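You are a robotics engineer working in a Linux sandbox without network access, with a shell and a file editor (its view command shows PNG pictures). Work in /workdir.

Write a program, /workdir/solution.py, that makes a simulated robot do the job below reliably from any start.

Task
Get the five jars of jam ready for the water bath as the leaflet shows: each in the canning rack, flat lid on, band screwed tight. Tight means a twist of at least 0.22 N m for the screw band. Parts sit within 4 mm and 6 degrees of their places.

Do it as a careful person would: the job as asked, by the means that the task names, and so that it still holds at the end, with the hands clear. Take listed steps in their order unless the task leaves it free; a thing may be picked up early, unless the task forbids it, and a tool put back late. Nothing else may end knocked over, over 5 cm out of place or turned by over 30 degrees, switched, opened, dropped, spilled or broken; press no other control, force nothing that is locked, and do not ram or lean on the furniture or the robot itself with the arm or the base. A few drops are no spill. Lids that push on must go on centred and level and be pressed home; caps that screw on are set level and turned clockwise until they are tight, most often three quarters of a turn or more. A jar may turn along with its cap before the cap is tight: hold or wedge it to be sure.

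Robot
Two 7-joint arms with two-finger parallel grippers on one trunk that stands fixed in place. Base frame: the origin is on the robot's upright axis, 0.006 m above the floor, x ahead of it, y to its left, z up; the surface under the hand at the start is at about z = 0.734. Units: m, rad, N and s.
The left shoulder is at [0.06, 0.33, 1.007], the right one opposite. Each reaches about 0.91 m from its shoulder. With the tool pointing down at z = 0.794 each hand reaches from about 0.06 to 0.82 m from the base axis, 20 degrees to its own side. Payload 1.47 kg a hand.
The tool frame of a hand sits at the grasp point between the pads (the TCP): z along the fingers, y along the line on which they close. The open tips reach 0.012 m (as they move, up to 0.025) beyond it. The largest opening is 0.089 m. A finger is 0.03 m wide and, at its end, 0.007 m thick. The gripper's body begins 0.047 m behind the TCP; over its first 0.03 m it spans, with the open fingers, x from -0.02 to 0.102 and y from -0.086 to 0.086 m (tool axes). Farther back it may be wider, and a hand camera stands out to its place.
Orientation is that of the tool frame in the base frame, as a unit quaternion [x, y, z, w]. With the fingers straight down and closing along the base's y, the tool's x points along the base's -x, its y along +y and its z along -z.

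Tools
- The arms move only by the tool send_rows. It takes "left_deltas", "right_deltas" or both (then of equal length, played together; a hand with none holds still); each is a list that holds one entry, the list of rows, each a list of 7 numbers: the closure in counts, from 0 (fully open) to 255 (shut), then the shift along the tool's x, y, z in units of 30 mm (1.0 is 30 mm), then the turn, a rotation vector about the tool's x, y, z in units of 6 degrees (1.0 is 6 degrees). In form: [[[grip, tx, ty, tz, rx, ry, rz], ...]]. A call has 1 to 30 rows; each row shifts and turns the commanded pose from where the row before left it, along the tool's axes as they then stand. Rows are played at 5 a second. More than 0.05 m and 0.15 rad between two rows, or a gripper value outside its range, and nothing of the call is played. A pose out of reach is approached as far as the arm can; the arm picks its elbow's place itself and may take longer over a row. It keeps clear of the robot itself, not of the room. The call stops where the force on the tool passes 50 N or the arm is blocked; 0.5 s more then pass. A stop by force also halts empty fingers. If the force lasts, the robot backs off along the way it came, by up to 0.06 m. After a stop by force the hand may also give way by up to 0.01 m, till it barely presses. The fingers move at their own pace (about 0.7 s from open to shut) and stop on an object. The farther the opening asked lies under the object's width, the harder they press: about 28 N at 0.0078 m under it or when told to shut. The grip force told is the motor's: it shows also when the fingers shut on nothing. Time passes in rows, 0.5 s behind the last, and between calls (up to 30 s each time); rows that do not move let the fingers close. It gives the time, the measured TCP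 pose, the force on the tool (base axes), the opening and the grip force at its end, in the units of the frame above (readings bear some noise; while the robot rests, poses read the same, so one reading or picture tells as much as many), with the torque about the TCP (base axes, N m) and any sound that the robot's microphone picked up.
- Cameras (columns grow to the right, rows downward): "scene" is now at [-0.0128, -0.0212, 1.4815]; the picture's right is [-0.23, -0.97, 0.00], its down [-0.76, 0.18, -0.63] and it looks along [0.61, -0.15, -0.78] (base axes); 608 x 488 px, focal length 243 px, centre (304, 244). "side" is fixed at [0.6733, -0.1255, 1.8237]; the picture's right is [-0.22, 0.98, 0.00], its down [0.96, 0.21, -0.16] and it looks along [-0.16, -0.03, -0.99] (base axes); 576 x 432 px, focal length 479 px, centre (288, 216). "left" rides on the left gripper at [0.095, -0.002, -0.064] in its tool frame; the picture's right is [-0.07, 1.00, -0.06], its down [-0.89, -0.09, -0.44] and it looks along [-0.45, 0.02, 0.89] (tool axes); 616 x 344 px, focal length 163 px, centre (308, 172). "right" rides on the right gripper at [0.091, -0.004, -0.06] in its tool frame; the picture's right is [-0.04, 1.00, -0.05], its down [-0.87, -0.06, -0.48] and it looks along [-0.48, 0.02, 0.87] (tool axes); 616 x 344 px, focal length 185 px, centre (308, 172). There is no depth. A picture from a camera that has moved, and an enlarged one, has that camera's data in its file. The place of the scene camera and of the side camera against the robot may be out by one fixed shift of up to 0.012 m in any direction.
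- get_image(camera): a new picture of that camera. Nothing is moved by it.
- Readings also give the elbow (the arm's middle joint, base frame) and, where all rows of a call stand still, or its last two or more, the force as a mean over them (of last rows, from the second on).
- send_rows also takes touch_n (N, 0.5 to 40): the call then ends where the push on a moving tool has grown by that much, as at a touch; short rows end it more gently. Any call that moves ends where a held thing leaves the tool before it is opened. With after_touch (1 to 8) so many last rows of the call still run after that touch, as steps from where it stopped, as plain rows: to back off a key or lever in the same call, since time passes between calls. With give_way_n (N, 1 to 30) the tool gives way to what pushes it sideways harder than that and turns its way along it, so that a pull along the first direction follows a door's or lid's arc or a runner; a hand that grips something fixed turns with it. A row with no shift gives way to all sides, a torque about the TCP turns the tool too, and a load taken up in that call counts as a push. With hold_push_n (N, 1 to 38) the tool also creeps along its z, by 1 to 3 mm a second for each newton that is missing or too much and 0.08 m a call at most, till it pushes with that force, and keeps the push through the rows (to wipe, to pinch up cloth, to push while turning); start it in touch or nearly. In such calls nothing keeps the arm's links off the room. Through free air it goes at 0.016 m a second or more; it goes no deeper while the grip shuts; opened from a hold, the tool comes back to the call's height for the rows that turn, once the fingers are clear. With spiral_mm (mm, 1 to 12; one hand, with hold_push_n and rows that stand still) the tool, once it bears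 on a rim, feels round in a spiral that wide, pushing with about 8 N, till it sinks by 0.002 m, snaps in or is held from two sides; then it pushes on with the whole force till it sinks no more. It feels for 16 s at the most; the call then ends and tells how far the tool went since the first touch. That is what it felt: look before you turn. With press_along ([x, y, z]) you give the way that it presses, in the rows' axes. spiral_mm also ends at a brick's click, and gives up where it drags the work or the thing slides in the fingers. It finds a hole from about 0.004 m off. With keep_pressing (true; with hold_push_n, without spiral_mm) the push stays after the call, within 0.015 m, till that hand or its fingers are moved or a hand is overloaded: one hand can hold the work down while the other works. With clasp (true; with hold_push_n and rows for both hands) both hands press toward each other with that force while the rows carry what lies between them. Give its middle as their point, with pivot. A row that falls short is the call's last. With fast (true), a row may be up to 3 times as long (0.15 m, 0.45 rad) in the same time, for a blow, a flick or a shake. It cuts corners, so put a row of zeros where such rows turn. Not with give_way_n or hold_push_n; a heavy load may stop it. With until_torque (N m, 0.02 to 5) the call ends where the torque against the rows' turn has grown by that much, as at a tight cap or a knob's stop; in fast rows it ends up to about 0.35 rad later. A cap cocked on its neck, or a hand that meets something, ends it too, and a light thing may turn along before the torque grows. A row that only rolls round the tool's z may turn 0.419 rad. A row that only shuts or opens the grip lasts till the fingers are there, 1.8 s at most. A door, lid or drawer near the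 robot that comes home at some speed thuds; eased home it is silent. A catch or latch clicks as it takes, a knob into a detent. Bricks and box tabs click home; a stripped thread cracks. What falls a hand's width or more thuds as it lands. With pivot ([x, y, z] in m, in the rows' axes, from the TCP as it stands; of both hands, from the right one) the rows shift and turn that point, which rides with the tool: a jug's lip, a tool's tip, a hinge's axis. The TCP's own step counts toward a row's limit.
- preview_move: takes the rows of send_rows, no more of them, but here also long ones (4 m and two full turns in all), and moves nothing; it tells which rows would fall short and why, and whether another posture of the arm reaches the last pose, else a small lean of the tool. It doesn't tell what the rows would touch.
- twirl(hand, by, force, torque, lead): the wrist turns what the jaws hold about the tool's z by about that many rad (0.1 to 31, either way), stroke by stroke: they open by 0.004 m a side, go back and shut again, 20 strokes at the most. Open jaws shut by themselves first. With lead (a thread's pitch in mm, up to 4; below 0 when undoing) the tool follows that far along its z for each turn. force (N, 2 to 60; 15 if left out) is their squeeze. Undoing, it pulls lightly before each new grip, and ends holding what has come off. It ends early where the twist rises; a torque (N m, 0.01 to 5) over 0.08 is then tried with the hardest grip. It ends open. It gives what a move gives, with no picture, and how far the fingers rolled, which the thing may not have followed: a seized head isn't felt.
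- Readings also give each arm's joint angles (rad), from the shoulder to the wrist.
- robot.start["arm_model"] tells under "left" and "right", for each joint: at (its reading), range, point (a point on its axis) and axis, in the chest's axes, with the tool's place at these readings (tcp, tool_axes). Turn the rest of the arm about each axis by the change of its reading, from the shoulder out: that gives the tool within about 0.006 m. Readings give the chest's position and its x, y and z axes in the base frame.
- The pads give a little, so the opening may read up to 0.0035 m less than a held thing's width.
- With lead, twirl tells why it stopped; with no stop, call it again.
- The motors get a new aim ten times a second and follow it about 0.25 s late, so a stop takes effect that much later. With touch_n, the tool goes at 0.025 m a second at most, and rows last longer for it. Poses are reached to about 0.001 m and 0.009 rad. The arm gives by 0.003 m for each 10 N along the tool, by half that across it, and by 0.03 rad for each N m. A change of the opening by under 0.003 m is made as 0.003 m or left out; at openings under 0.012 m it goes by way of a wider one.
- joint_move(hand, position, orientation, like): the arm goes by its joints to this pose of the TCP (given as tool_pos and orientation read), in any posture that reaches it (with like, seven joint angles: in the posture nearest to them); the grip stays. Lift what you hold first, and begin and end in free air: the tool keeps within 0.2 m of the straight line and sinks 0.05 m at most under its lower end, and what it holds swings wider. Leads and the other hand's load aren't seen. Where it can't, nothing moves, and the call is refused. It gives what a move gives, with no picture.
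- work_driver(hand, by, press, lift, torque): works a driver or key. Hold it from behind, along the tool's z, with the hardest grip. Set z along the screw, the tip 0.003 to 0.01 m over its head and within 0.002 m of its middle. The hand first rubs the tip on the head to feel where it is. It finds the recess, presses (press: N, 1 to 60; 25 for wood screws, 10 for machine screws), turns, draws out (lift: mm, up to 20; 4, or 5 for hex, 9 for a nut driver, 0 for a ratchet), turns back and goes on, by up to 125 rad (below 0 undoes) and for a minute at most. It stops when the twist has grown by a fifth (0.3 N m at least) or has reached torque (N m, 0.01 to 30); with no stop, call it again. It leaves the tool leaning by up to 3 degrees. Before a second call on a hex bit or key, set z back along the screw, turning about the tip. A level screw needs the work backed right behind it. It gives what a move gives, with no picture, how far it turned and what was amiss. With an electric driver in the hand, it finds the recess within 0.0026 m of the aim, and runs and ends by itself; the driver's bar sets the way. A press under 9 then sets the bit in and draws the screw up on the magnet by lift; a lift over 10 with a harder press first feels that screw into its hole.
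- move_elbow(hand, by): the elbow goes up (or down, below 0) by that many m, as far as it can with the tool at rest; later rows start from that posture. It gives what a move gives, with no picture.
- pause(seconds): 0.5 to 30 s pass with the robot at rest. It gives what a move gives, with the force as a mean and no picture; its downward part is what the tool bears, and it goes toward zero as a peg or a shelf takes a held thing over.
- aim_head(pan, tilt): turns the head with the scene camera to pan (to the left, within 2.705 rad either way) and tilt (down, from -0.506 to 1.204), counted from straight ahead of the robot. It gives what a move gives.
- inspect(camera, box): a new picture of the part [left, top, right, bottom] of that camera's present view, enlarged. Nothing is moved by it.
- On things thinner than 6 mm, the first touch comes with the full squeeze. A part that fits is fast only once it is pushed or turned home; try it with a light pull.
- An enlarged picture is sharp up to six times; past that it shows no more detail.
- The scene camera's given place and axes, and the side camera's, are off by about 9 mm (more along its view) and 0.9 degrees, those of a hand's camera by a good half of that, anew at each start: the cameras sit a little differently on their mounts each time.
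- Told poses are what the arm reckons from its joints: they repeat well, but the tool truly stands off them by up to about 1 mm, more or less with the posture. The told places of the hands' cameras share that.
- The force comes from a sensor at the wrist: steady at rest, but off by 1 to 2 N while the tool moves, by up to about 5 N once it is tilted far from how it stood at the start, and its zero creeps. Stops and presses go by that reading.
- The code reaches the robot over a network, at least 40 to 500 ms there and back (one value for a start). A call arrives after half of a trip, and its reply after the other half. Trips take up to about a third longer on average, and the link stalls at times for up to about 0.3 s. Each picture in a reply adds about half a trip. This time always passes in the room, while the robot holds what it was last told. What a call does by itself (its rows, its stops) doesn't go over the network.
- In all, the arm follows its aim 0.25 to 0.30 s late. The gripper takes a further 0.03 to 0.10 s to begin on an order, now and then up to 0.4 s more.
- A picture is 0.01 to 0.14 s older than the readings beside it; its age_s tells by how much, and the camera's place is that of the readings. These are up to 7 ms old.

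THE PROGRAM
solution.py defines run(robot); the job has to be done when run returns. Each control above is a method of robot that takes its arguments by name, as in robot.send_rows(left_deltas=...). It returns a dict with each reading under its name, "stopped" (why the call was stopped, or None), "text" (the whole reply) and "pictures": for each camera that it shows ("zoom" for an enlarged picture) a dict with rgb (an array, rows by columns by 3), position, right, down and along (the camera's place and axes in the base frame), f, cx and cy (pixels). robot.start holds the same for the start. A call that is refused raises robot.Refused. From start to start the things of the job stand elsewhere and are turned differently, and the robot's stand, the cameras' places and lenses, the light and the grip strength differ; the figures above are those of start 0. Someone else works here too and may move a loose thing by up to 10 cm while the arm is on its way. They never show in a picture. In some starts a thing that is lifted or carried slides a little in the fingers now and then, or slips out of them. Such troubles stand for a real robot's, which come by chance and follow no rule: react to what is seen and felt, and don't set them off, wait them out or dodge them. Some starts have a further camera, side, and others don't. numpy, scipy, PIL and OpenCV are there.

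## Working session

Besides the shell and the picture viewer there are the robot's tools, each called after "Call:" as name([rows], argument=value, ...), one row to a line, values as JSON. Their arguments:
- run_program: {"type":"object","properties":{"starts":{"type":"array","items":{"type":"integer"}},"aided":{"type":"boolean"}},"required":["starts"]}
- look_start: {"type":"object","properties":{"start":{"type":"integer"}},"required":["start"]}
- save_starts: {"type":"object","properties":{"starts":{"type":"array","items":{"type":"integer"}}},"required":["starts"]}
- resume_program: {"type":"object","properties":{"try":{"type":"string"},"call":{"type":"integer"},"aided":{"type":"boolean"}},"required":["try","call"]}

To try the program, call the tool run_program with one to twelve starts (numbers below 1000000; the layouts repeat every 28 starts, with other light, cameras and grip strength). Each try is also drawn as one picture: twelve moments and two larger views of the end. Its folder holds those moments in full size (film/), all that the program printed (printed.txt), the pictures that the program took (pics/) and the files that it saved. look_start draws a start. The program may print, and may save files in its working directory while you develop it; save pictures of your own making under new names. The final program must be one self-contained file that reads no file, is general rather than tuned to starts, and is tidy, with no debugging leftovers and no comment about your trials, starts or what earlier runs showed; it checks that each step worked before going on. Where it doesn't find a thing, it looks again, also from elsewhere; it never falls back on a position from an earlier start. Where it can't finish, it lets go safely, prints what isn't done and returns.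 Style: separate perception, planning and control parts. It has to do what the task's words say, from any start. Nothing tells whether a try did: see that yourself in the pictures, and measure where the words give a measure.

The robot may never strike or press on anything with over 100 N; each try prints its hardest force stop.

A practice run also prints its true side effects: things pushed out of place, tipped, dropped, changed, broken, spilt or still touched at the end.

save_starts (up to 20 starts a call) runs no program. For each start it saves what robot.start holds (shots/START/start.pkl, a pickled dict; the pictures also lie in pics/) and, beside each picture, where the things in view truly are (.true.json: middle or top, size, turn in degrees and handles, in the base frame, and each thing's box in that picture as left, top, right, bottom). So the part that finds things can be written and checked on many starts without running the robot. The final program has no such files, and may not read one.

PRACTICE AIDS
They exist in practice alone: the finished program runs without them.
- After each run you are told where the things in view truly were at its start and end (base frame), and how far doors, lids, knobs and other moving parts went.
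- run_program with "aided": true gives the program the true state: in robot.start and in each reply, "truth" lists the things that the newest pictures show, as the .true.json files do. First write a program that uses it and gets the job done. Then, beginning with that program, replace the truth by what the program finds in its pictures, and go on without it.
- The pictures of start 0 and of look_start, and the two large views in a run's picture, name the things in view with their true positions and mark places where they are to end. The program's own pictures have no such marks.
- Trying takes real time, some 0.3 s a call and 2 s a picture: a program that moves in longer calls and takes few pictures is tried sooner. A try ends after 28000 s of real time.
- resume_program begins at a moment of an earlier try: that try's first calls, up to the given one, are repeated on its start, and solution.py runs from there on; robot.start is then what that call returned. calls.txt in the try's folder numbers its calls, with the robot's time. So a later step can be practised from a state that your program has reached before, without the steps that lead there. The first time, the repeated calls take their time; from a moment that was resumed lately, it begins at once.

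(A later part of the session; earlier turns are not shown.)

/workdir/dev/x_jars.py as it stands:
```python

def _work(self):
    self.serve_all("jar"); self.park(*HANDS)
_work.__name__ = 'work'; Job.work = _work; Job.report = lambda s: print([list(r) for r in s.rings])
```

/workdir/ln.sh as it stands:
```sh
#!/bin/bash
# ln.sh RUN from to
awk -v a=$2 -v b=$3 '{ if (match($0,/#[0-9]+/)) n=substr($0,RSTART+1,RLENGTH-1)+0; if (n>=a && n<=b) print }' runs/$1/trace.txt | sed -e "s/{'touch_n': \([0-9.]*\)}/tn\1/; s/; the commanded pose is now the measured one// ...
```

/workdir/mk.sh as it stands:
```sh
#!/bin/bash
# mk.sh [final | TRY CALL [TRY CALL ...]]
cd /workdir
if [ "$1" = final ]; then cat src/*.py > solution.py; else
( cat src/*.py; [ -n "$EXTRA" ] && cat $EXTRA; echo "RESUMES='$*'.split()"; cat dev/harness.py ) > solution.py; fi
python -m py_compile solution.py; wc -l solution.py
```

```bash
cd /workdir && ./ln.sh 019_start10 150 190 215
```

```text
 #151 rack [619. -79.2 742.9] moved [-1.4 -0.8 0. ] dyaw -0.1 s 0.978 | ERR [ 0. -0.2 1. ] 0.3
 #154 fit survey>gather jar [888.8 290.1 803.2] moved [-1.3 -0.6 0.1] tilt 2.0 score 0.58 jar | ERR [-9.3 -6.2 4.7] tilt 0 yaw 127 jar 127.0
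 survey [('jar' 0.889 0.29 2 0.58) ('band' 0.403 0.195 9 0.87) ('band' 0.502 0.361 2 0.81) ('band' 0.44 0.331 12 0.72) ('lid' 0.692 -0.296 2 0.91) ('lid' 0.597 -0.296 1 0.91) ('lid' 0.693 -0.375 2 0.91) ('lid' 0.508
== POINT 155 serve_next ('jar',) real 10
#156 t264 l pick>locate>visit>travel>go joint_move [0.8845 0.2912 0.9051] F [-0.6 0.5 0.3] T [-0.01 -0.03 -0.02] R [24.7 33.6] o 0.0713 0.1 q [0. 0.9 0.1 1.2 0.2 0.3 0.6] 
#158 t267 l pick>locate>travel>go joint_move [0.8844 0.2911 0.9055] F [-0.4 0.4 0.5] T [0.0 -0.01 -0.03] R [44.3 0.8] o 0.0713 0.1 q [-0. 0.9 0.1 1.2 0.1 0.3 -0.3] 
 #159 fit pick>locate jar [898.6 294.6 798.7] moved [ 9.8 4.4 -4.5] tilt 1.1 score 0.58 jar | ERR [ 1. -1.2 0.1] tilt 0 yaw 127 jar 127.0
#160 t269 l pick>travel>go joint_move [0.8902 0.2959 0.9051] F [-0.2 0.0 0.6] T [0.06 0.04 0.02] R [54.6 -0.3] o 0.0713 0.0 q [-0.1 1. 0.2 1.3 0.1 -0. -0.4] 
#161 t273 l pick>approach>feel 14 tn4.0 [0.8913 0.2963 0.8399] F [-0.1 -0.1 0.8] T [0.06 0.07 0.04] R [55. -0.3] o 0.0713 0.1 q [-0.1 1.1 0.3 1.2 0.1 -0.1 -0.4] 
 #162 fit pick>check>look jar [899. 295.4 797.9] moved [ 0.5 0.8 -0.8] tilt 2.6 score 0.68 jar | ERR [ 0.6 -0.7 -0.6] tilt 0 yaw 127 jar 127.0
#163 t274 l pick>settle>move 2 [0.8911 0.2963 0.8381] F [-0.6 0.1 0.9] T [0.07 0.04 0.03] R [55.2 0.2] o 0.0713 0.0 q [-0.1 1.1 0.3 1.2 0.1 -0.1 -0.4] 
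#164 t278 l pick>feel 15 tn3.0 [0.8907 0.2969 0.7923] F [-0.4 0.1 0.4] T [0.04 0.0 0.0] R [54.9 -0.6] o 0.0713 0.1 q [-0.1 1.2 0.3 1.2 0.1 -0.2 -0.4] 
 #165 fit pick>check>look jar [898.9 295. 798.2] moved [-0.2 -0.4 0.3] tilt 2.8 score 0.60 jar | ERR [ 0.3 -0.9 -0.3] tilt 0 yaw 127 jar 127.0
#166 t281 l pick>grip 1 [0.8905 0.2964 0.7924] F [-0.5 0.3 0.8] T [0.04 0.03 -0.02] R [54.9 -0.6] o 0.0539 28.0 q [-0.1 1.2 0.3 1.2 0.1 -0.2 -0.4] 
#167 t283 l pick>rise>move 9 [0.8901 0.2975 0.9059] F [-0.5 0.3 -1.1] T [0.03 0.03 -0.01] R [54.6 -0.5] o 0.0539 27.7 q [-0.1 1. 0.2 1.3 0.1 -0. -0.4] 
 #168 fit bring>check_held>check>look jar [898.6 296.1 911.7] moved [ 0.1 0.1 -0. ] tilt 3.0 score 0.62 jar | ERR [ 0. -1.3 0.2] tilt 0 yaw 127 jar 127.0
#169 t285 l bring>travel>go joint_move [0.8377 0.2766 0.9381] F [-0.5 0.1 -1.2] T [0.04 0.0 -0.01] R [49.1 -2.3] o 0.0539 27.0 q [-0.1 0.7 0.3 1.5 0.2 0.1 -0.5] 
#170 t288 l bring>travel>go joint_move [0.6428 0.0218 0.9341] F [-0.6 0.5 -1.7] T [0.0 -0.02 0.11] R [51.6 3.3] o 0.0539 27.4 q [ 0. 0.6 0.3 1.6 0.9 1. -1.8] 
#171 t290 l bring>travel>go joint_move [0.652 -0.0088 0.9056] F [-0.3 0.4 -1.7] T [0.03 0.03 0.09] R [57.7 0.2] o 0.0539 28.1 q [ 0. 0.8 0.3 1.4 0.9 1.1 -2. ] 
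 #172 rack [619.1 -80.3 742.9] moved [ 0.1 -1.1 0. ] dyaw -0.1 s 0.978 | ERR [ 0.1 -1.3 1. ] 0.2
 #173 fit bring>check_held>check>look jar [650.3 -17.6 911.6] moved [-0.3 -0.8 -0.3] tilt 0.2 score 0.64 jar | ERR [-0.8 -1.7 -0.9] tilt 3 yaw 37 jar 37.0
#174 t292 l set_down>settle>move 2 [0.6515 -0.0088 0.9061] F [-0.7 0.7 -1.8] T [-0.01 -0.01 0.13] R [57.6 -0.2] o 0.0539 27.8 q [ 0. 0.8 0.3 1.4 0.9 1.1 -2. ] 
#175 t293 l set_down>settle>move 2 [0.6527 -0.01 0.9057] F [-0.5 0.4 -1.5] T [0.06 0.0 0.11] R [57.6 -0.3] o 0.0539 27.4 q [ 0. 0.8 0.3 1.4 0.9 1.1 -2. ] 
#176 t297 l set_down>approach>feel 15 tn4.0 [0.6512 -0.0105 0.835] F [-0.1 0.3 -1.3] T [0.09 0.04 0.05] R [58.2 0.1] o 0.0539 27.4 q [ 0. 0.9 0.3 1.4 0.9 1. -2.1] 
 #177 fit set_down>check_held>check>look jar [649.5 -18.9 841.2] moved [-0.3 -0.4 -0.1] tilt 0.6 score 0.65 jar | ERR [-0.8 -1.1 -1.3] tilt 3 yaw 37 jar 37.0
#178 t298 l set_down>settle>move 2 [0.651 -0.0096 0.835] F [-0.1 0.3 -1.3] T [0.09 0.03 0.05] R [57.7 0.2] o 0.0539 27.6 q [ 0. 0.9 0.3 1.4 0.9 1. -2.1] 
#179 t300 l set_down>settle>move 2 [0.652 -0.0097 0.8353] F [-0.1 0.9 -1.5] T [0.02 0.02 0.06] R [57.6 0.2] o 0.0539 27.7 q [ 0. 0.9 0.3 1.4 0.9 1.1 -2. ] 
#180 t304 l set_down>feel 20 tn6.0 [0.6524 -0.0098 0.7994] F [-1.7 0.9 2.4] T [0.11 0.05 0.06] R [57.8 -0.2] o 0.0539 27.6 q [ 0.1 1. 0.3 1.3 0.9 1. -2.1] 
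#181 t306 l release>grip 1 [0.6524 -0.0097 0.7994] F [-0.2 0.3 0.4] T [0.05 0.01 0.07] R [57.8 -0.2] o 0.0623 0.1 q [ 0.1 1. 0.3 1.3 0.9 1. -2.1] 
#182 t309 l release>rise>move 9 [0.6523 -0.0094 0.9051] F [-0.1 0.3 0.0] T [0.01 0.02 0.04] R [57.8 -0.2] o 0.0623 0.1 q [ 0. 0.8 0.3 1.4 0.9 1.1 -2. ] 
 #183 fit release>confirm>look jar [651.6 -18.1 812.2] moved [ 1. -0.2 6.2] tilt 8.0 score 0.77 jar | ERR [-3.8 -1.4 7. ] tilt 0 yaw 37 jar 37.0
#184 t312 l release>confirm>visit>travel>go joint_move [0.6136 -0.0221 0.926] F [-0.1 0.1 0.2] T [0.01 0.02 0.01] R [ 8.3 26.7] o 0.0623 0.0 q [ 0.3 0.7 0.1 1.3 0.4 1.2 -0.4] 
#185 t315 l release>confirm>visit>travel>go joint_move [0.6139 -0.0248 0.9059] F [-0.5 0.6 0.3] T [-0.09 -0.09 0.0] R [3. 4.8] o 0.0623 0.0 q [ 0.6 0.6 -0. 1.4 0. 1. 1. ] 
 #186 fit release>confirm>look jar [650.8 -18.2 805.3] moved [ 0.3 -0.3 -0.7] tilt 1.2 score 0.78 jar | ERR [ 0.5 -1.1 -0.2] tilt 0 yaw 37 jar 37.0
#187 t319 l park>travel>go joint_move [0.3298 0.3804 1.1201] F [-0.5 0.0 0.4] T [-0.01 -0.07 0.0] R [ 0.1 -0. ] o 0.0623 0.1 q [-0.2 -0.7 -0. 2.2 -0. 1.6 -0.7] 
```

Call:
resume_program(try="018_start2", call=57, aided=true)

```text
start 2: the program ran to its end; ended at 310 s after 143 calls; force stops 0; side effects: none; picture: runs/020_start2/film.png
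truly, at the start (base frame, m): canning rack middle [0.611, -0.031, 0.773], turned -90.0 degrees; canning jar middle [0.705, 0.394, 0.787], turned 95.0 degrees; flat lid middle [0.663, -0.22, 0.768], turned 108.0 degrees; canning jar middle [0.625, 0.138, 0.779], turned -36.0 degrees; flat lid middle [0.655, -0.307, 0.768], turned -83.0 degrees; canning jar middle [0.587, 0.313, 0.787], turned 141.0 degrees; flat lid middle [0.572, -0.212, 0.768], turned 101.0 degrees; canning jar middle [0.455, 0.078, 0.779], turned -90.0 degrees; flat lid middle [0.554, -0.298, 0.768], turned 86.0 degrees; canning jar middle [0.442, -0.102, 0.779], turned -10.0 degrees; flat lid middle [0.475, -0.197, 0.768], turned -85.0 degrees; screw band middle [0.703, 0.52, 0.754], turned 33.0 degrees; screw band middle [0.455, 0.206, 0.76], turned -53.0 degrees; screw band middle [0.808, 0.312, 0.754], turned 30.0 degrees; screw band middle [0.514, -0.376, 0.762], turned 101.0 degrees; screw band middle [0.442, -0.33, 0.762], turned 46.0 degrees
truly, at the end (base frame, m): canning rack middle [0.612, -0.032, 0.773], turned -90.0 degrees; canning jar middle [0.556, 0.011, 0.786], turned 53.0 degrees; flat lid middle [0.663, -0.22, 0.768], turned 108.0 degrees; canning jar middle [0.555, -0.073, 0.786], turned -57.0 degrees; flat lid middle [0.655, -0.307, 0.768], turned -83.0 degrees; canning jar middle [0.634, 0.034, 0.786], turned 128.0 degrees; flat lid middle [0.572, -0.212, 0.768], turned 101.0 degrees; canning jar middle [0.635, -0.099, 0.786], turned -119.0 degrees; flat lid middle [0.554, -0.298, 0.768], turned 86.0 degrees; canning jar middle [0.682, -0.033, 0.786], turned -19.0 degrees; flat lid middle [0.475, -0.197, 0.768], turned -85.0 degrees; screw band middle [0.703, 0.52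, 0.754], turned 33.0 degrees; screw band middle [0.455, 0.206, 0.76], turned -53.0 degrees; screw band middle [0.808, 0.312, 0.754], turned 30.0 degrees; screw band middle [0.514, -0.376, 0.762], turned 101.0 degrees; screw band middle [0.442, -0.33, 0.762], turned 46.0 degrees
resumed ['018_start2', 57]
[['jar'], ['jar'], ['jar'], ['jar'], ['jar']]
calls 200 real 230
```

View /workdir/runs/019_start10/film.png

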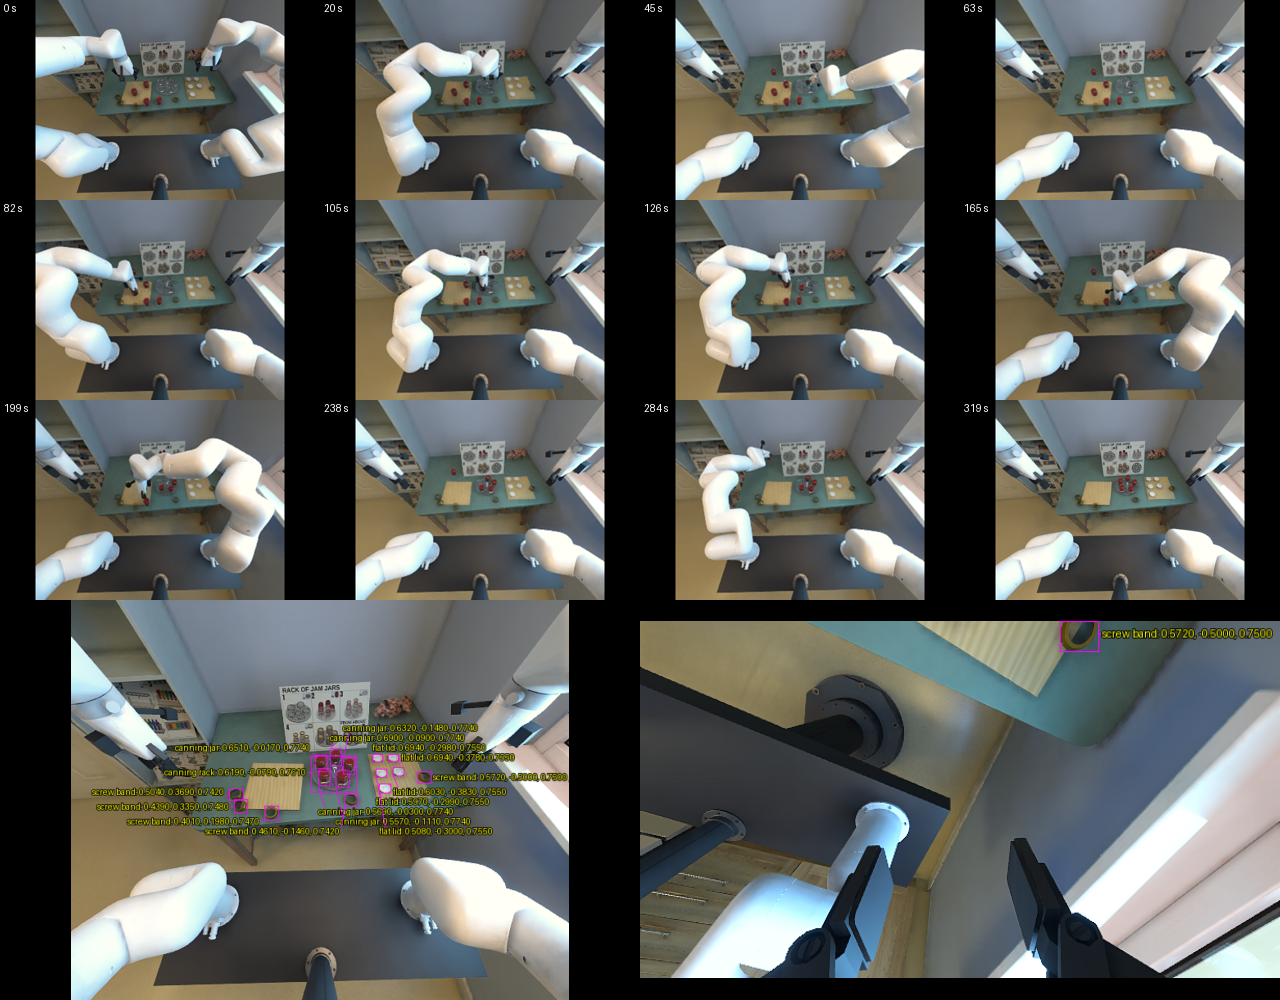

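```bash
cd /workdir && ./ln.sh 020_start2 57 90 200 | grep -E "fit|survey|TROUBLE" | head -16; grep TROUBLE runs/020_start2/trace.txt; ./mk.sh
```

```text
 #61 fit survey>gather jar [455.2 77.4 812.4] moved [ 6.5 1.2 -1.7] tilt 0.2 score 0.71 jar | ERR [ 0. -0.6 1.8] tilt 0 yaw -90 jar -90.0
 #62 fit survey>gather jar [624.8 136.4 811.2] moved [ 0.6 -0.1 -2.9] tilt 0.4 score 0.65 jar | ERR [-0.4 -1.6 0.6] tilt 0 yaw -36 jar -36.0
 #63 fit survey>gather jar [705.5 391.4 817. ] moved [-5.1 -3.1 2.9] tilt 1.0 score 0.62 jar | ERR [-0. -2.8 -1.6] tilt 0 yaw 95 jar 95.0
 #65 fit survey>gather jar [ 442.7 -100.9 811.8] moved [-0.9 0.5 -2.3] tilt 0.1 score 0.70 jar | ERR [0.8 1.1 1.2] tilt 0 yaw -10 jar -10.0
 survey [('jar' 0.455 0.077 0 0.71) ('jar' 0.625 0.136 0 0.65) ('jar' 0.705 0.391 1 0.62) ('band' 0.801 0.308 3 0.86) ('band' 0.455 0.204 13 0.82) ('band' 0.699 0.513 4 0.82) ('jar' 0.443 -0.101 0 0.7
 #71 fit pick>locate jar [579. 63.8 817.2] moved [-5.9 -0.8 5.4] tilt 0.1 score 0.64 jar | ERR [-0. -0.2 -0.4] tilt 0 yaw 127 jar 127.0
 #74 fit pick>check>look jar [578.7 64. 816. ] moved [-0.3 0.2 -1.2] tilt 0.2 score 0.62 jar | ERR [-0.2 -0.1 -1.6] tilt 0 yaw 127 jar 127.0
 #78 fit pick>check>look jar [579.2 64. 816.2] moved [ 0.5 -0. 0.2] tilt 0.2 score 0.62 jar | ERR [ 0.2 -0.2 -1.4] tilt 0 yaw 127 jar 127.0
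 #81 fit bring>check_held>check>look jar [578.9 64.7 924.8] moved [0.1 0.1 0.1] tilt 0.4 score 0.61 None | ERR [-0.3 -0.4 -0.8] tilt 0 yaw 127 jar 127.0
 #84 fit bring>check_held>check>look jar [633.7 35.5 924.8] moved [ 0. 0.4 -0.1] tilt 0.3 score 0.64 jar | ERR [-0.5 0.5 -0.8] tilt 0 yaw 127 jar 127.0
 #88 fit set_down>check_held>check>look jar [632.9 36.8 851.5] moved [0. 0.4 0.1] tilt 0.3 score 0.61 jar | ERR [-0.2 0.7 -1.1] tilt 0 yaw 127 jar 127.0
1830 solution.py
```

Call:
run_program(starts=[0,1,3,4,6,8,12,13,14,16,17,37], aided=true)

```text
start 0: the program ran to its end; ended at 1285 s after 725 calls; force stops 0; side effects: none; picture: runs/021_start0/film.png
truly, at the start (base frame, m): canning rack middle [0.596, -0.201, 0.76], turned -87.0 degrees; canning jar middle [0.786, 0.159, 0.77], turned 74.0 degrees; flat lid middle [0.641, -0.407, 0.756], turned -82.0 degrees; canning jar middle [0.629, 0.003, 0.774], turned -155.0 degrees; flat lid middle [0.636, -0.496, 0.756], turned 123.0 degrees; canning jar middle [0.6, 0.114, 0.774], turned -48.0 degrees; flat lid middle [0.541, -0.405, 0.756], turned -88.0 degrees; canning jar middle [0.715, 0.101, 0.774], turned 56.0 degrees; flat lid middle [0.538, -0.497, 0.756], turned -112.0 degrees; canning jar middle [0.444, -0.095, 0.766], turned -56.0 degrees; flat lid middle [0.451, -0.412, 0.756], turned -119.0 degrees; screw band middle [0.659, 0.22, 0.749], turned 131.0 degrees; screw band middle [0.523, 0.208, 0.749], turned 38.0 degrees; screw band middle [0.484, 0.085, 0.747], turned 79.0 degrees; screw band middle [0.555, -0.604, 0.749], turned 20.0 degrees; screw band middle [0.425, -0.568, 0.749], turned 88.0 degrees
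truly, at the end (base frame, m): canning rack middle [0.599, -0.199, 0.76], turned -87.0 degrees; canning jar middle [0.544, -0.244, 0.773], turned -65.0 degrees; flat lid middle [0.624, -0.265, 0.804], turned 173.0 degrees; canning jar middle [0.624, -0.266, 0.773], turned 70.0 degrees; flat lid middle [0.619, -0.131, 0.804], turned 14.0 degrees; canning jar middle [0.619, -0.13, 0.773], turned 144.0 degrees; flat lid middle [0.671, -0.196, 0.804], turned 177.0 degrees; canning jar middle [0.539, -0.16, 0.773], turned -159.0 degrees; flat lid middle [0.539, -0.161, 0.804], turned 103.0 degrees; canning jar middle [0.672, -0.196, 0.773], turned 172.0 degrees; flat lid middle [0.544, -0.245, 0.804], turned 164.0 degrees; screw band middle [0.539, -0.16, 0.801], turned 78.0 degrees; screw band middle [0.619, -0.13, 0.801], turned -67.0 degrees; screw band middle [0.672, -0.196, 0.801], turned 18.0 degrees; screw band middle [0.624, -0.266, 0.801], turned 27.0 degrees; screw band middle [0.544, -0.244, 0.801], turned 150.0 degrees
Ring 1 is ready; its band bore 0.41 N m.
Ring 2 is ready; its band bore 0.43 N m.
Ring 3 is ready; its band bore 0.46 N m.
Ring 4 is ready; its band bore 0.45 N m.
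Ring 5 is ready; its band bore 0.42 N m.
calls 725 real 2048

start 1: the program ran to its end; ended at 1439 s after 817 calls; force stops 0; side effects: none; picture: runs/021_start1/film.png
truly, at the start (base frame, m): canning rack middle [0.592, 0.036, 0.772], turned -89.0 degrees; canning jar middle [0.646, 0.357, 0.786], turned 42.0 degrees; flat lid middle [0.652, -0.208, 0.767], turned 78.0 degrees; canning jar middle [0.529, 0.224, 0.786], turned -161.0 degrees; flat lid middle [0.649, -0.289, 0.767], turned -99.0 degrees; canning jar middle [0.517, 0.293, 0.786], turned 138.0 degrees; flat lid middle [0.559, -0.213, 0.767], turned -62.0 degrees; canning jar middle [0.422, 0.058, 0.778], turned -65.0 degrees; flat lid middle [0.555, -0.297, 0.767], turned -76.0 degrees; canning jar middle [0.448, 0.172, 0.783], turned -130.0 degrees; flat lid middle [0.466, -0.207, 0.767], turned -125.0 degrees; screw band middle [0.513, 0.505, 0.753], turned -97.0 degrees; screw band middle [0.411, 0.343, 0.761], turned -126.0 degrees; screw band middle [0.346, 0.431, 0.757], turned 16.0 degrees; screw band middle [0.505, -0.427, 0.758], turned 38.0 degrees; screw band middle [0.574, -0.378, 0.761], turned 62.0 degrees
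truly, at the end (base frame, m): canning rack middle [0.594, 0.035, 0.772], turned -90.0 degrees; canning jar middle [0.664, 0.036, 0.785], turned 162.0 degrees; flat lid middle [0.614, 0.103, 0.816], turned -64.0 degrees; canning jar middle [0.536, -0.009, 0.785], turned -1.0 degrees; flat lid middle [0.616, -0.033, 0.816], turned 112.0 degrees; canning jar middle [0.536, 0.078, 0.785], turned -58.0 degrees; flat lid middle [0.537, 0.077, 0.816], turned 144.0 degrees; canning jar middle [0.614, 0.103, 0.785], turned 137.0 degrees; flat lid middle [0.537, -0.01, 0.816], turned 134.0 degrees; canning jar middle [0.616, -0.033, 0.785], turned -20.0 degrees; flat lid middle [0.664, 0.036, 0.816], turned 35.0 degrees; screw band middle [0.664, 0.036, 0.812], turned 86.0 degrees; screw band middle [0.536, -0.009, 0.813], turned -128.0 degrees; screw band middle [0.614, 0.103, 0.813], turned 175.0 degrees; screw band middle [0.536, 0.078, 0.813], turned 146.0 degrees; screw band middle [0.616, -0.033, 0.813], turned -179.0 degrees
Ring 1 is ready; its band bore 0.33 N m.
Ring 2 is ready; its band bore 0.37 N m.
Ring 3 is ready; its band bore 0.34 N m.
Ring 4 is ready; its band bore 0.35 N m.
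Ring 5 is ready; its band bore 0.37 N m.
calls 817 real 2398

start 3: the program ran to its end; ended at 1516 s after 854 calls; force stops 0; side effects: none; picture: runs/021_start3/film.png
truly, at the start (base frame, m): canning rack middle [0.623, -0.067, 0.765], turned -96.0 degrees; canning jar middle [0.526, 0.189, 0.778], turned -126.0 degrees; flat lid middle [0.693, -0.304, 0.76], turned -126.0 degrees; canning jar middle [0.736, 0.195, 0.776], turned -110.0 degrees; flat lid middle [0.676, -0.4, 0.76], turned -133.0 degrees; canning jar middle [0.6, 0.23, 0.778], turned -17.0 degrees; flat lid middle [0.607, -0.295, 0.76], turned 94.0 degrees; canning jar middle [0.397, 0.183, 0.771], turned -71.0 degrees; flat lid middle [0.585, -0.373, 0.76], turned -134.0 degrees; canning jar middle [0.517, 0.118, 0.778], turned 63.0 degrees; flat lid middle [0.517, -0.273, 0.76], turned -83.0 degrees; screw band middle [0.466, 0.415, 0.746], turned -129.0 degrees; screw band middle [0.421, 0.313, 0.746], turned -165.0 degrees; screw band middle [0.577, 0.338, 0.754], turned -126.0 degrees; screw band middle [0.423, -0.352, 0.746], turned 141.0 degrees; screw band middle [0.457, -0.159, 0.746], turned -15.0 degrees
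truly, at the end (base frame, m): canning rack middle [0.625, -0.066, 0.765], turned -97.0 degrees; canning jar middle [0.573, -0.017, 0.777], turned 110.0 degrees; flat lid middle [0.696, -0.076, 0.809], turned 113.0 degrees; canning jar middle [0.695, -0.076, 0.777], turned 88.0 degrees; flat lid middle [0.639, -0.137, 0.809], turned 126.0 degrees; canning jar middle [0.654, -0.002, 0.777], turned 112.0 degrees; flat lid middle [0.563, -0.104, 0.809], turned -109.0 degrees; canning jar middle [0.563, -0.103, 0.777], turned 37.0 degrees; flat lid middle [0.572, -0.017, 0.809], turned 162.0 degrees; canning jar middle [0.639, -0.137, 0.777], turned -87.0 degrees; flat lid middle [0.654, -0.002, 0.809], turned -153.0 degrees; screw band middle [0.654, -0.002, 0.805], turned -54.0 degrees; screw band middle [0.573, -0.017, 0.805], turned -168.0 degrees; screw band middle [0.563, -0.103, 0.805], turned 125.0 degrees; screw band middle [0.695, -0.076, 0.805], turned 98.0 degrees; screw band middle [0.639, -0.137, 0.805], turned -83.0 degrees
Trouble: the rack isn't where it was
Ring 1 is ready; its band bore 0.31 N m.
Ring 2 is ready; its band bore 0.34 N m.
Ring 3 is ready; its band bore 0.35 N m.
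Ring 4 is ready; its band bore 0.32 N m.
Ring 5 is ready; its band bore 0.36 N m.
calls 854 real 2673

start 4: the program ran to its end; ended at 1359 s after 801 calls; force stops 0; side effects: none; picture: runs/021_start4/film.png
truly, at the start (base frame, m): canning rack middle [0.547, -0.2, 0.764], turned -85.0 degrees; canning jar middle [0.664, 0.177, 0.778], turned -30.0 degrees; flat lid middle [0.594, -0.391, 0.76], turned -135.0 degrees; canning jar middle [0.394, -0.086, 0.769], turned -59.0 degrees; flat lid middle [0.577, -0.485, 0.76], turned 85.0 degrees; canning jar middle [0.533, 0.13, 0.778], turned 179.0 degrees; flat lid middle [0.508, -0.373, 0.76], turned 90.0 degrees; canning jar middle [0.413, 0.024, 0.778], turned -112.0 degrees; flat lid middle [0.483, -0.462, 0.76], turned -88.0 degrees; canning jar middle [0.61, 0.348, 0.769], turned 89.0 degrees; flat lid middle [0.407, -0.354, 0.76], turned 43.0 degrees; screw band middle [0.63, 0.087, 0.754], turned -57.0 degrees; screw band middle [0.428, 0.262, 0.754], turned -9.0 degrees; screw band middle [0.397, 0.137, 0.754], turned 14.0 degrees; screw band middle [0.355, -0.493, 0.754], turned 50.0 degrees; screw band middle [0.356, -0.226, 0.746], turned -171.0 degrees
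truly, at the end (base frame, m): canning rack middle [0.549, -0.198, 0.764], turned -85.0 degrees; canning jar middle [0.491, -0.163, 0.776], turned 113.0 degrees; flat lid middle [0.5, -0.243, 0.806], turned 145.0 degrees; canning jar middle [0.618, -0.193, 0.776], turned 157.0 degrees; flat lid middle [0.575, -0.26, 0.806], turned -6.0 degrees; canning jar middle [0.576, -0.26, 0.776], turned 29.0 degrees; flat lid middle [0.565, -0.134, 0.806], turned -3.0 degrees; canning jar middle [0.499, -0.243, 0.776], turned 119.0 degrees; flat lid middle [0.618, -0.193, 0.806], turned -180.0 degrees; canning jar middle [0.565, -0.133, 0.776], turned -120.0 degrees; flat lid middle [0.492, -0.163, 0.806], turned -113.0 degrees; screw band middle [0.565, -0.133, 0.802], turned -50.0 degrees; screw band middle [0.491, -0.163, 0.802], turned -18.0 degrees; screw band middle [0.618, -0.193, 0.802], turned -57.0 degrees; screw band middle [0.576, -0.26, 0.802], turned -175.0 degrees; screw band middle [0.499, -0.243, 0.802], turned 169.0 degrees
Trouble: the jar isn't where it should be
Ring 1 is ready; its band bore 0.35 N m.
Ring 2 is ready; its band bore 0.45 N m.
Ring 3 is ready; its band bore 0.48 N m.
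Ring 4 is ready; its band bore 0.40 N m.
Ring 5 is ready; its band bore 0.40 N m.
calls 801 real 2471

start 6: the program ran to its end; ended at 1454 s after 851 calls; force stops 0; side effects: none; picture: runs/021_start6/film.png
truly, at the start (base frame, m): canning rack middle [0.643, -0.006, 0.776], turned -95.0 degrees; canning jar middle [0.75, 0.283, 0.783], turned 80.0 degrees; flat lid middle [0.727, -0.214, 0.77], turned -82.0 degrees; canning jar middle [0.659, 0.222, 0.791], turned 109.0 degrees; flat lid middle [0.732, -0.302, 0.77], turned -79.0 degrees; canning jar middle [0.569, 0.314, 0.791], turned -136.0 degrees; flat lid middle [0.641, -0.222, 0.77], turned 107.0 degrees; canning jar middle [0.479, 0.085, 0.783], turned 174.0 degrees; flat lid middle [0.643, -0.317, 0.77], turned 88.0 degrees; canning jar middle [0.465, -0.061, 0.783], turned -60.0 degrees; flat lid middle [0.553, -0.23, 0.77], turned -69.0 degrees; screw band middle [0.565, 0.201, 0.764], turned 160.0 degrees; screw band middle [0.439, 0.302, 0.764], turned -128.0 degrees; screw band middle [0.556, 0.508, 0.756], turned -9.0 degrees; screw band middle [0.621, -0.457, 0.761], turned -6.0 degrees; screw band middle [0.725, -0.387, 0.764], turned -1.0 degrees
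truly, at the end (base frame, m): canning rack middle [0.645, -0.006, 0.776], turned -95.0 degrees; canning jar middle [0.722, -0.013, 0.79], turned -114.0 degrees; flat lid middle [0.723, -0.013, 0.825], turned 113.0 degrees; canning jar middle [0.585, 0.048, 0.79], turned 22.0 degrees; flat lid middle [0.675, 0.069, 0.825], turned -125.0 degrees; canning jar middle [0.578, -0.047, 0.79], turned 59.0 degrees; flat lid middle [0.578, -0.047, 0.825], turned -7.0 degrees; canning jar middle [0.662, -0.084, 0.79], turned 23.0 degrees; flat lid middle [0.662, -0.084, 0.825], turned -12.0 degrees; canning jar middle [0.675, 0.068, 0.79], turned -85.0 degrees; flat lid middle [0.585, 0.048, 0.825], turned -135.0 degrees; screw band middle [0.675, 0.068, 0.821], turned -106.0 degrees; screw band middle [0.578, -0.047, 0.821], turned 163.0 degrees; screw band middle [0.585, 0.048, 0.821], turned 15.0 degrees; screw band middle [0.722, -0.013, 0.821], turned -119.0 degrees; screw band middle [0.662, -0.084, 0.821], turned -85.0 degrees
Trouble: stopped in row 6 (left hand): the held thing left the tool; the commanded pose is now the measured one
Ring 1 is ready; its band bore 0.38 N m.
Ring 2 is ready; its band bore 0.42 N m.
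Ring 3 is ready; its band bore 0.35 N m.
Ring 4 is ready; its band bore 0.47 N m.
Ring 5 is ready; its band bore 0.43 N m.
calls 850 real 2326

start 8: the program ran to its end; ended at 1415 s after 754 calls; force stops 0; side effects: none; picture: runs/021_start8/film.png
truly, at the start (base frame, m): canning rack middle [0.46, 0.067, 0.763], turned -91.0 degrees; canning jar middle [0.372, 0.485, 0.778], turned 76.0 degrees; flat lid middle [0.519, -0.115, 0.758], turned 120.0 degrees; canning jar middle [0.69, 0.375, 0.77], turned 109.0 degrees; flat lid middle [0.536, -0.207, 0.758], turned 94.0 degrees; canning jar middle [0.437, 0.412, 0.778], turned 155.0 degrees; flat lid middle [0.429, -0.124, 0.758], turned 97.0 degrees; canning jar middle [0.42, 0.338, 0.778], turned -126.0 degrees; flat lid middle [0.439, -0.219, 0.758], turned -90.0 degrees; canning jar middle [0.284, 0.067, 0.77], turned 55.0 degrees; flat lid middle [0.337, -0.139, 0.758], turned -64.0 degrees; screw band middle [0.295, 0.179, 0.743], turned -178.0 degrees; screw band middle [0.306, 0.448, 0.752], turned -108.0 degrees; screw band middle [0.517, 0.518, 0.752], turned 141.0 degrees; screw band middle [0.574, -0.271, 0.752], turned -82.0 degrees; screw band middle [0.536, -0.408, 0.743], turned -23.0 degrees
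truly, at the end (base frame, m): canning rack middle [0.461, 0.065, 0.763], turned -92.0 degrees; canning jar middle [0.488, 0.135, 0.777], turned -89.0 degrees; flat lid middle [0.488, 0.136, 0.81], turned 28.0 degrees; canning jar middle [0.402, 0.109, 0.777], turned -41.0 degrees; flat lid middle [0.536, 0.061, 0.81], turned -40.0 degrees; canning jar middle [0.482, -0.009, 0.777], turned -36.0 degrees; flat lid middle [0.399, 0.021, 0.81], turned 0.0 degrees; canning jar middle [0.399, 0.021, 0.777], turned 76.0 degrees; flat lid middle [0.403, 0.109, 0.81], turned -158.0 degrees; canning jar middle [0.536, 0.061, 0.777], turned -77.0 degrees; flat lid middle [0.482, -0.009, 0.81], turned 158.0 degrees; screw band middle [0.536, 0.061, 0.806], turned 58.0 degrees; screw band middle [0.402, 0.109, 0.806], turned -79.0 degrees; screw band middle [0.488, 0.135, 0.806], turned -166.0 degrees; screw band middle [0.482, -0.009, 0.806], turned 17.0 degrees; screw band middle [0.399, 0.021, 0.806], turned -84.0 degrees
Ring 1 is ready; its band bore 0.38 N m.
Ring 2 is ready; its band bore 0.54 N m.
Ring 3 is ready; its band bore 0.48 N m.
Ring 4 is ready; its band bore 0.43 N m.
Ring 5 is ready; its band bore 0.42 N m.
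calls 754 real 2286

start 12: the program ran to its end; ended at 1233 s after 784 calls; force stops 0; side effects: none; picture: runs/021_start12/film.png
truly, at the start (base frame, m): canning rack middle [0.508, -0.208, 0.76], turned -82.0 degrees; canning jar middle [0.524, 0.015, 0.774], turned 85.0 degrees; flat lid middle [0.549, -0.407, 0.754], turned -93.0 degrees; canning jar middle [0.427, 0.047, 0.774], turned 107.0 degrees; flat lid middle [0.559, -0.49, 0.754], turned 92.0 degrees; canning jar middle [0.516, 0.143, 0.774], turned 50.0 degrees; flat lid middle [0.458, -0.408, 0.754], turned -81.0 degrees; canning jar middle [0.591, 0.212, 0.774], turned -82.0 degrees; flat lid middle [0.46, -0.499, 0.754], turned 103.0 degrees; canning jar middle [0.379, -0.117, 0.765], turned -41.0 degrees; flat lid middle [0.367, -0.414, 0.754], turned -100.0 degrees; screw band middle [0.352, 0.144, 0.74], turned -25.0 degrees; screw band middle [0.493, 0.26, 0.749], turned 33.0 degrees; screw band middle [0.624, -0.029, 0.746], turned -175.0 degrees; screw band middle [0.565, -0.575, 0.748], turned 56.0 degrees; screw band middle [0.364, -0.611, 0.748], turned -8.0 degrees
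truly, at the end (base frame, m): canning rack middle [0.51, -0.207, 0.76], turned -82.0 degrees; canning jar middle [0.543, -0.271, 0.772], turned -137.0 degrees; flat lid middle [0.459, -0.257, 0.804], turned 108.0 degrees; canning jar middle [0.459, -0.258, 0.772], turned -111.0 degrees; flat lid middle [0.582, -0.198, 0.804], turned -79.0 degrees; canning jar middle [0.523, -0.136, 0.772], turned -144.0 degrees; flat lid middle [0.523, -0.136, 0.804], turned 135.0 degrees; canning jar middle [0.447, -0.173, 0.772], turned 45.0 degrees; flat lid middle [0.447, -0.173, 0.804], turned -50.0 degrees; canning jar middle [0.582, -0.198, 0.772], turned 101.0 degrees; flat lid middle [0.543, -0.272, 0.804], turned 89.0 degrees; screw band middle [0.582, -0.198, 0.8], turned -9.0 degrees; screw band middle [0.447, -0.173, 0.8], turned -150.0 degrees; screw band middle [0.523, -0.136, 0.8], turned -59.0 degrees; screw band middle [0.543, -0.271, 0.8], turned -179.0 degrees; screw band middle [0.459, -0.258, 0.8], turned 131.0 degrees
Ring 1 is ready; its band bore 0.37 N m.
Ring 2 is ready; its band bore 0.30 N m.
Ring 3 is ready; its band bore 0.38 N m.
Ring 4 is ready; its band bore 0.43 N m.
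Ring 5 is ready; its band bore 0.37 N m.
calls 784 real 2017

start 13: the program ran to its end; ended at 1349 s after 843 calls; force stops 0; side effects: none; picture: runs/021_start13/film.png
truly, at the start (base frame, m): canning rack middle [0.596, -0.177, 0.765], turned -109.0 degrees; canning jar middle [0.705, 0.14, 0.779], turned -120.0 degrees; flat lid middle [0.64, -0.409, 0.761], turned 72.0 degrees; canning jar middle [0.704, 0.205, 0.779], turned 72.0 degrees; flat lid middle [0.627, -0.492, 0.761], turned 74.0 degrees; canning jar middle [0.616, 0.127, 0.779], turned 151.0 degrees; flat lid middle [0.536, -0.398, 0.761], turned 89.0 degrees; canning jar middle [0.688, 0.057, 0.779], turned 129.0 degrees; flat lid middle [0.528, -0.481, 0.761], turned -102.0 degrees; canning jar middle [0.43, -0.173, 0.771], turned 86.0 degrees; flat lid middle [0.435, -0.385, 0.761], turned -72.0 degrees; screw band middle [0.606, 0.224, 0.755], turned 64.0 degrees; screw band middle [0.491, 0.3, 0.747], turned 68.0 degrees; screw band middle [0.441, 0.0, 0.747], turned -58.0 degrees; screw band middle [0.408, -0.254, 0.747], turned 140.0 degrees; screw band middle [0.405, -0.467, 0.755], turned 100.0 degrees
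truly, at the end (base frame, m): canning rack middle [0.598, -0.176, 0.765], turned -109.0 degrees; canning jar middle [0.533, -0.198, 0.777], turned 92.0 degrees; flat lid middle [0.597, -0.244, 0.807], turned -179.0 degrees; canning jar middle [0.558, -0.122, 0.777], turned 158.0 degrees; flat lid middle [0.557, -0.122, 0.807], turned -131.0 degrees; canning jar middle [0.662, -0.199, 0.777], turned 176.0 degrees; flat lid middle [0.662, -0.199, 0.807], turned 163.0 degrees; canning jar middle [0.639, -0.124, 0.777], turned -144.0 degrees; flat lid middle [0.639, -0.123, 0.807], turned 43.0 degrees; canning jar middle [0.598, -0.244, 0.777], turned 165.0 degrees; flat lid middle [0.533, -0.198, 0.807], turned 152.0 degrees; screw band middle [0.533, -0.198, 0.803], turned -107.0 degrees; screw band middle [0.558, -0.122, 0.803], turned -97.0 degrees; screw band middle [0.662, -0.199, 0.803], turned 26.0 degrees; screw band middle [0.639, -0.124, 0.803], turned -95.0 degrees; screw band middle [0.598, -0.244, 0.803], turned 139.0 degrees
Ring 1 is ready; its band bore 0.37 N m.
Ring 2 is ready; its band bore 0.38 N m.
Ring 3 is ready; its band bore 0.43 N m.
Ring 4 is ready; its band bore 0.36 N m.
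Ring 5 is ready; its band bore 0.37 N m.
calls 843 real 2251

start 14: the program ran to its end; ended at 1422 s after 827 calls; force stops 0; side effects: none; picture: runs/021_start14/film.png
truly, at the start (base frame, m): canning rack middle [0.573, -0.069, 0.765], turned -109.0 degrees; canning jar middle [0.72, 0.222, 0.779], turned 22.0 degrees; flat lid middle [0.605, -0.265, 0.759], turned 98.0 degrees; canning jar middle [0.425, 0.058, 0.771], turned -61.0 degrees; flat lid middle [0.598, -0.34, 0.759], turned 79.0 degrees; canning jar middle [0.58, 0.27, 0.779], turned -139.0 degrees; flat lid middle [0.518, -0.251, 0.759], turned 118.0 degrees; canning jar middle [0.633, 0.145, 0.779], turned -29.0 degrees; flat lid middle [0.512, -0.337, 0.759], turned -118.0 degrees; canning jar middle [0.436, 0.185, 0.779], turned -57.0 degrees; flat lid middle [0.428, -0.254, 0.759], turned -61.0 degrees; screw band middle [0.656, 0.356, 0.752], turned 76.0 degrees; screw band middle [0.511, 0.463, 0.744], turned -179.0 degrees; screw band middle [0.451, 0.277, 0.752], turned 28.0 degrees; screw band middle [0.54, -0.48, 0.75], turned -94.0 degrees; screw band middle [0.414, -0.093, 0.744], turned 134.0 degrees
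truly, at the end (base frame, m): canning rack middle [0.575, -0.069, 0.765], turned -109.0 degrees; canning jar middle [0.621, -0.008, 0.778], turned -80.0 degrees; flat lid middle [0.574, -0.146, 0.812], turned 43.0 degrees; canning jar middle [0.648, -0.095, 0.778], turned 159.0 degrees; flat lid middle [0.532, -0.004, 0.812], turned 44.0 degrees; canning jar middle [0.532, -0.004, 0.778], turned 117.0 degrees; flat lid middle [0.621, -0.008, 0.812], turned 54.0 degrees; canning jar middle [0.504, -0.092, 0.778], turned -115.0 degrees; flat lid middle [0.648, -0.096, 0.812], turned 152.0 degrees; canning jar middle [0.573, -0.147, 0.778], turned -169.0 degrees; flat lid middle [0.503, -0.092, 0.812], turned -98.0 degrees; screw band middle [0.504, -0.092, 0.808], turned 87.0 degrees; screw band middle [0.532, -0.004, 0.808], turned -145.0 degrees; screw band middle [0.621, -0.008, 0.808], turned -15.0 degrees; screw band middle [0.573, -0.147, 0.808], turned 170.0 degrees; screw band middle [0.648, -0.095, 0.808], turned -68.0 degrees
Trouble: stopped in row 5 (right hand): the held thing left the tool; the commanded pose is now the measured one
Ring 1 is ready; its band bore 0.34 N m.
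Ring 2 is ready; its band bore 0.42 N m.
Ring 3 is ready; its band bore 0.45 N m.
Ring 4 is ready; its band bore 0.45 N m.
Ring 5 is ready; its band bore 0.50 N m.
calls 827 real 2382

start 16: the program ran to its end; ended at 1312 s after 768 calls; force stops 0; side effects: none; picture: runs/021_start16/film.png
truly, at the start (base frame, m): canning rack middle [0.514, -0.108, 0.766], turned -81.0 degrees; canning jar middle [0.407, 0.211, 0.78], turned -88.0 degrees; flat lid middle [0.539, -0.308, 0.76], turned -100.0 degrees; canning jar middle [0.777, 0.2, 0.772], turned 178.0 degrees; flat lid middle [0.537, -0.394, 0.76], turned -65.0 degrees; canning jar middle [0.52, 0.179, 0.78], turned 20.0 degrees; flat lid middle [0.451, -0.302, 0.76], turned 96.0 degrees; canning jar middle [0.315, -0.045, 0.772], turned 126.0 degrees; flat lid middle [0.45, -0.386, 0.76], turned -78.0 degrees; canning jar middle [0.405, 0.383, 0.772], turned -125.0 degrees; flat lid middle [0.358, -0.304, 0.76], turned 87.0 degrees; screw band middle [0.615, 0.215, 0.754], turned 55.0 degrees; screw band middle [0.335, 0.058, 0.746], turned 157.0 degrees; screw band middle [0.426, 0.295, 0.754], turned 74.0 degrees; screw band middle [0.33, -0.428, 0.754], turned -63.0 degrees; screw band middle [0.54, -0.642, 0.746], turned 39.0 degrees
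truly, at the end (base frame, m): canning rack middle [0.516, -0.106, 0.766], turned -81.0 degrees; canning jar middle [0.549, -0.172, 0.779], turned -174.0 degrees; flat lid middle [0.463, -0.158, 0.812], turned -132.0 degrees; canning jar middle [0.528, -0.031, 0.779], turned 82.0 degrees; flat lid middle [0.528, -0.031, 0.812], turned -95.0 degrees; canning jar middle [0.463, -0.158, 0.779], turned -61.0 degrees; flat lid middle [0.45, -0.071, 0.812], turned 51.0 degrees; canning jar middle [0.59, -0.095, 0.779], turned 22.0 degrees; flat lid middle [0.591, -0.095, 0.812], turned -133.0 degrees; canning jar middle [0.449, -0.07, 0.779], turned 100.0 degrees; flat lid middle [0.55, -0.172, 0.812], turned 51.0 degrees; screw band middle [0.528, -0.031, 0.808], turned 36.0 degrees; screw band middle [0.59, -0.095, 0.808], turned -50.0 degrees; screw band middle [0.449, -0.07, 0.808], turned 42.0 degrees; screw band middle [0.549, -0.172, 0.808], turned 56.0 degrees; screw band middle [0.463, -0.158, 0.808], turned -49.0 degrees
Trouble: stopped in row 5 (right hand): the held thing left the tool; the commanded pose is now the measured one
Ring 1 is ready; its band bore 0.42 N m.
Ring 2 is ready; its band bore 0.41 N m.
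Ring 3 is ready; its band bore 0.43 N m.
Ring 4 is ready; its band bore 0.52 N m.
Ring 5 is ready; its band bore 0.41 N m.
calls 768 real 2068

start 17: the program ran to its end; ended at 1450 s after 794 calls; force stops 0; side effects: none; picture: runs/021_start17/film.png
truly, at the start (base frame, m): canning rack middle [0.55, 0.087, 0.761], turned -83.0 degrees; canning jar middle [0.608, 0.33, 0.775], turned -113.0 degrees; flat lid middle [0.651, -0.153, 0.756], turned 105.0 degrees; canning jar middle [0.551, 0.497, 0.775], turned -148.0 degrees; flat lid middle [0.621, -0.228, 0.756], turned -117.0 degrees; canning jar middle [0.488, 0.356, 0.775], turned 45.0 degrees; flat lid middle [0.558, -0.132, 0.756], turned 103.0 degrees; canning jar middle [0.59, 0.26, 0.775], turned 43.0 degrees; flat lid middle [0.542, -0.208, 0.756], turned -94.0 degrees; canning jar middle [0.386, 0.317, 0.775], turned -132.0 degrees; flat lid middle [0.471, -0.102, 0.756], turned -88.0 degrees; screw band middle [0.454, 0.495, 0.746], turned 158.0 degrees; screw band middle [0.443, 0.586, 0.741], turned 169.0 degrees; screw band middle [0.376, 0.054, 0.741], turned -129.0 degrees; screw band middle [0.359, -0.143, 0.741], turned 4.0 degrees; screw band middle [0.602, -0.443, 0.741], turned -22.0 degrees
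truly, at the end (base frame, m): canning rack middle [0.553, 0.086, 0.761], turned -83.0 degrees; canning jar middle [0.628, 0.095, 0.775], turned 102.0 degrees; flat lid middle [0.499, 0.033, 0.808], turned -88.0 degrees; canning jar middle [0.568, 0.161, 0.775], turned 57.0 degrees; flat lid middle [0.586, 0.017, 0.808], turned 151.0 degrees; canning jar middle [0.499, 0.033, 0.775], turned 151.0 degrees; flat lid middle [0.628, 0.094, 0.808], turned -2.0 degrees; canning jar middle [0.586, 0.017, 0.775], turned -90.0 degrees; flat lid middle [0.488, 0.121, 0.808], turned -149.0 degrees; canning jar middle [0.488, 0.121, 0.775], turned 124.0 degrees; flat lid middle [0.568, 0.161, 0.808], turned -173.0 degrees; screw band middle [0.568, 0.161, 0.804], turned -108.0 degrees; screw band middle [0.628, 0.095, 0.804], turned -114.0 degrees; screw band middle [0.499, 0.033, 0.804], turned 163.0 degrees; screw band middle [0.488, 0.121, 0.804], turned -169.0 degrees; screw band middle [0.586, 0.017, 0.804], turned -58.0 degrees
Ring 1 is ready; its band bore 0.34 N m.
Ring 2 is ready; its band bore 0.43 N m.
Ring 3 is ready; its band bore 0.40 N m.
Ring 4 is ready; its band bore 0.31 N m.
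Ring 5 is ready; its band bore 0.45 N m.
calls 794 real 2394

start 37: the program ran to its end; ended at 1431 s after 827 calls; force stops 0; side effects: none; picture: runs/021_start37/film.png
truly, at the start (base frame, m): canning rack middle [0.488, 0.021, 0.761], turned -76.0 degrees; canning jar middle [0.327, 0.286, 0.775], turned -132.0 degrees; flat lid middle [0.569, -0.197, 0.757], turned 84.0 degrees; canning jar middle [0.309, 0.083, 0.767], turned 31.0 degrees; flat lid middle [0.578, -0.274, 0.757], turned 95.0 degrees; canning jar middle [0.438, 0.29, 0.775], turned 18.0 degrees; flat lid middle [0.474, -0.197, 0.757], turned -86.0 degrees; canning jar middle [0.319, 0.169, 0.772], turned -97.0 degrees; flat lid middle [0.476, -0.279, 0.757], turned 91.0 degrees; canning jar middle [0.547, 0.297, 0.775], turned 112.0 degrees; flat lid middle [0.376, -0.212, 0.757], turned -73.0 degrees; screw band middle [0.464, 0.22, 0.75], turned 38.0 degrees; screw band middle [0.409, 0.475, 0.742], turned -83.0 degrees; screw band middle [0.518, 0.408, 0.75], turned -63.0 degrees; screw band middle [0.664, -0.325, 0.742], turned 85.0 degrees; screw band middle [0.607, -0.527, 0.742], turned -174.0 degrees
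truly, at the end (base frame, m): canning rack middle [0.491, 0.02, 0.761], turned -77.0 degrees; canning jar middle [0.445, -0.032, 0.774], turned 137.0 degrees; flat lid middle [0.497, 0.09, 0.805], turned 38.0 degrees; canning jar middle [0.561, 0.035, 0.774], turned -137.0 degrees; flat lid middle [0.446, -0.032, 0.805], turned 67.0 degrees; canning jar middle [0.528, -0.04, 0.774], turned -82.0 degrees; flat lid middle [0.427, 0.045, 0.805], turned -145.0 degrees; canning jar middle [0.496, 0.091, 0.774], turned 147.0 degrees; flat lid middle [0.56, 0.034, 0.805], turned -27.0 degrees; canning jar middle [0.426, 0.046, 0.774], turned -13.0 degrees; flat lid middle [0.528, -0.04, 0.805], turned -134.0 degrees; screw band middle [0.426, 0.046, 0.801], turned -11.0 degrees; screw band middle [0.561, 0.035, 0.801], turned -154.0 degrees; screw band middle [0.496, 0.091, 0.801], turned -126.0 degrees; screw band middle [0.528, -0.04, 0.801], turned 69.0 degrees; screw band middle [0.445, -0.032, 0.801], turned 73.0 degrees
Ring 1 is ready; its band bore 0.28 N m.
Ring 2 is ready; its band bore 0.36 N m.
Ring 3 is ready; its band bore 0.39 N m.
Ring 4 is ready; its band bore 0.40 N m.
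Ring 5 is ready; its band bore 0.42 N m.
calls 827 real 2602
```

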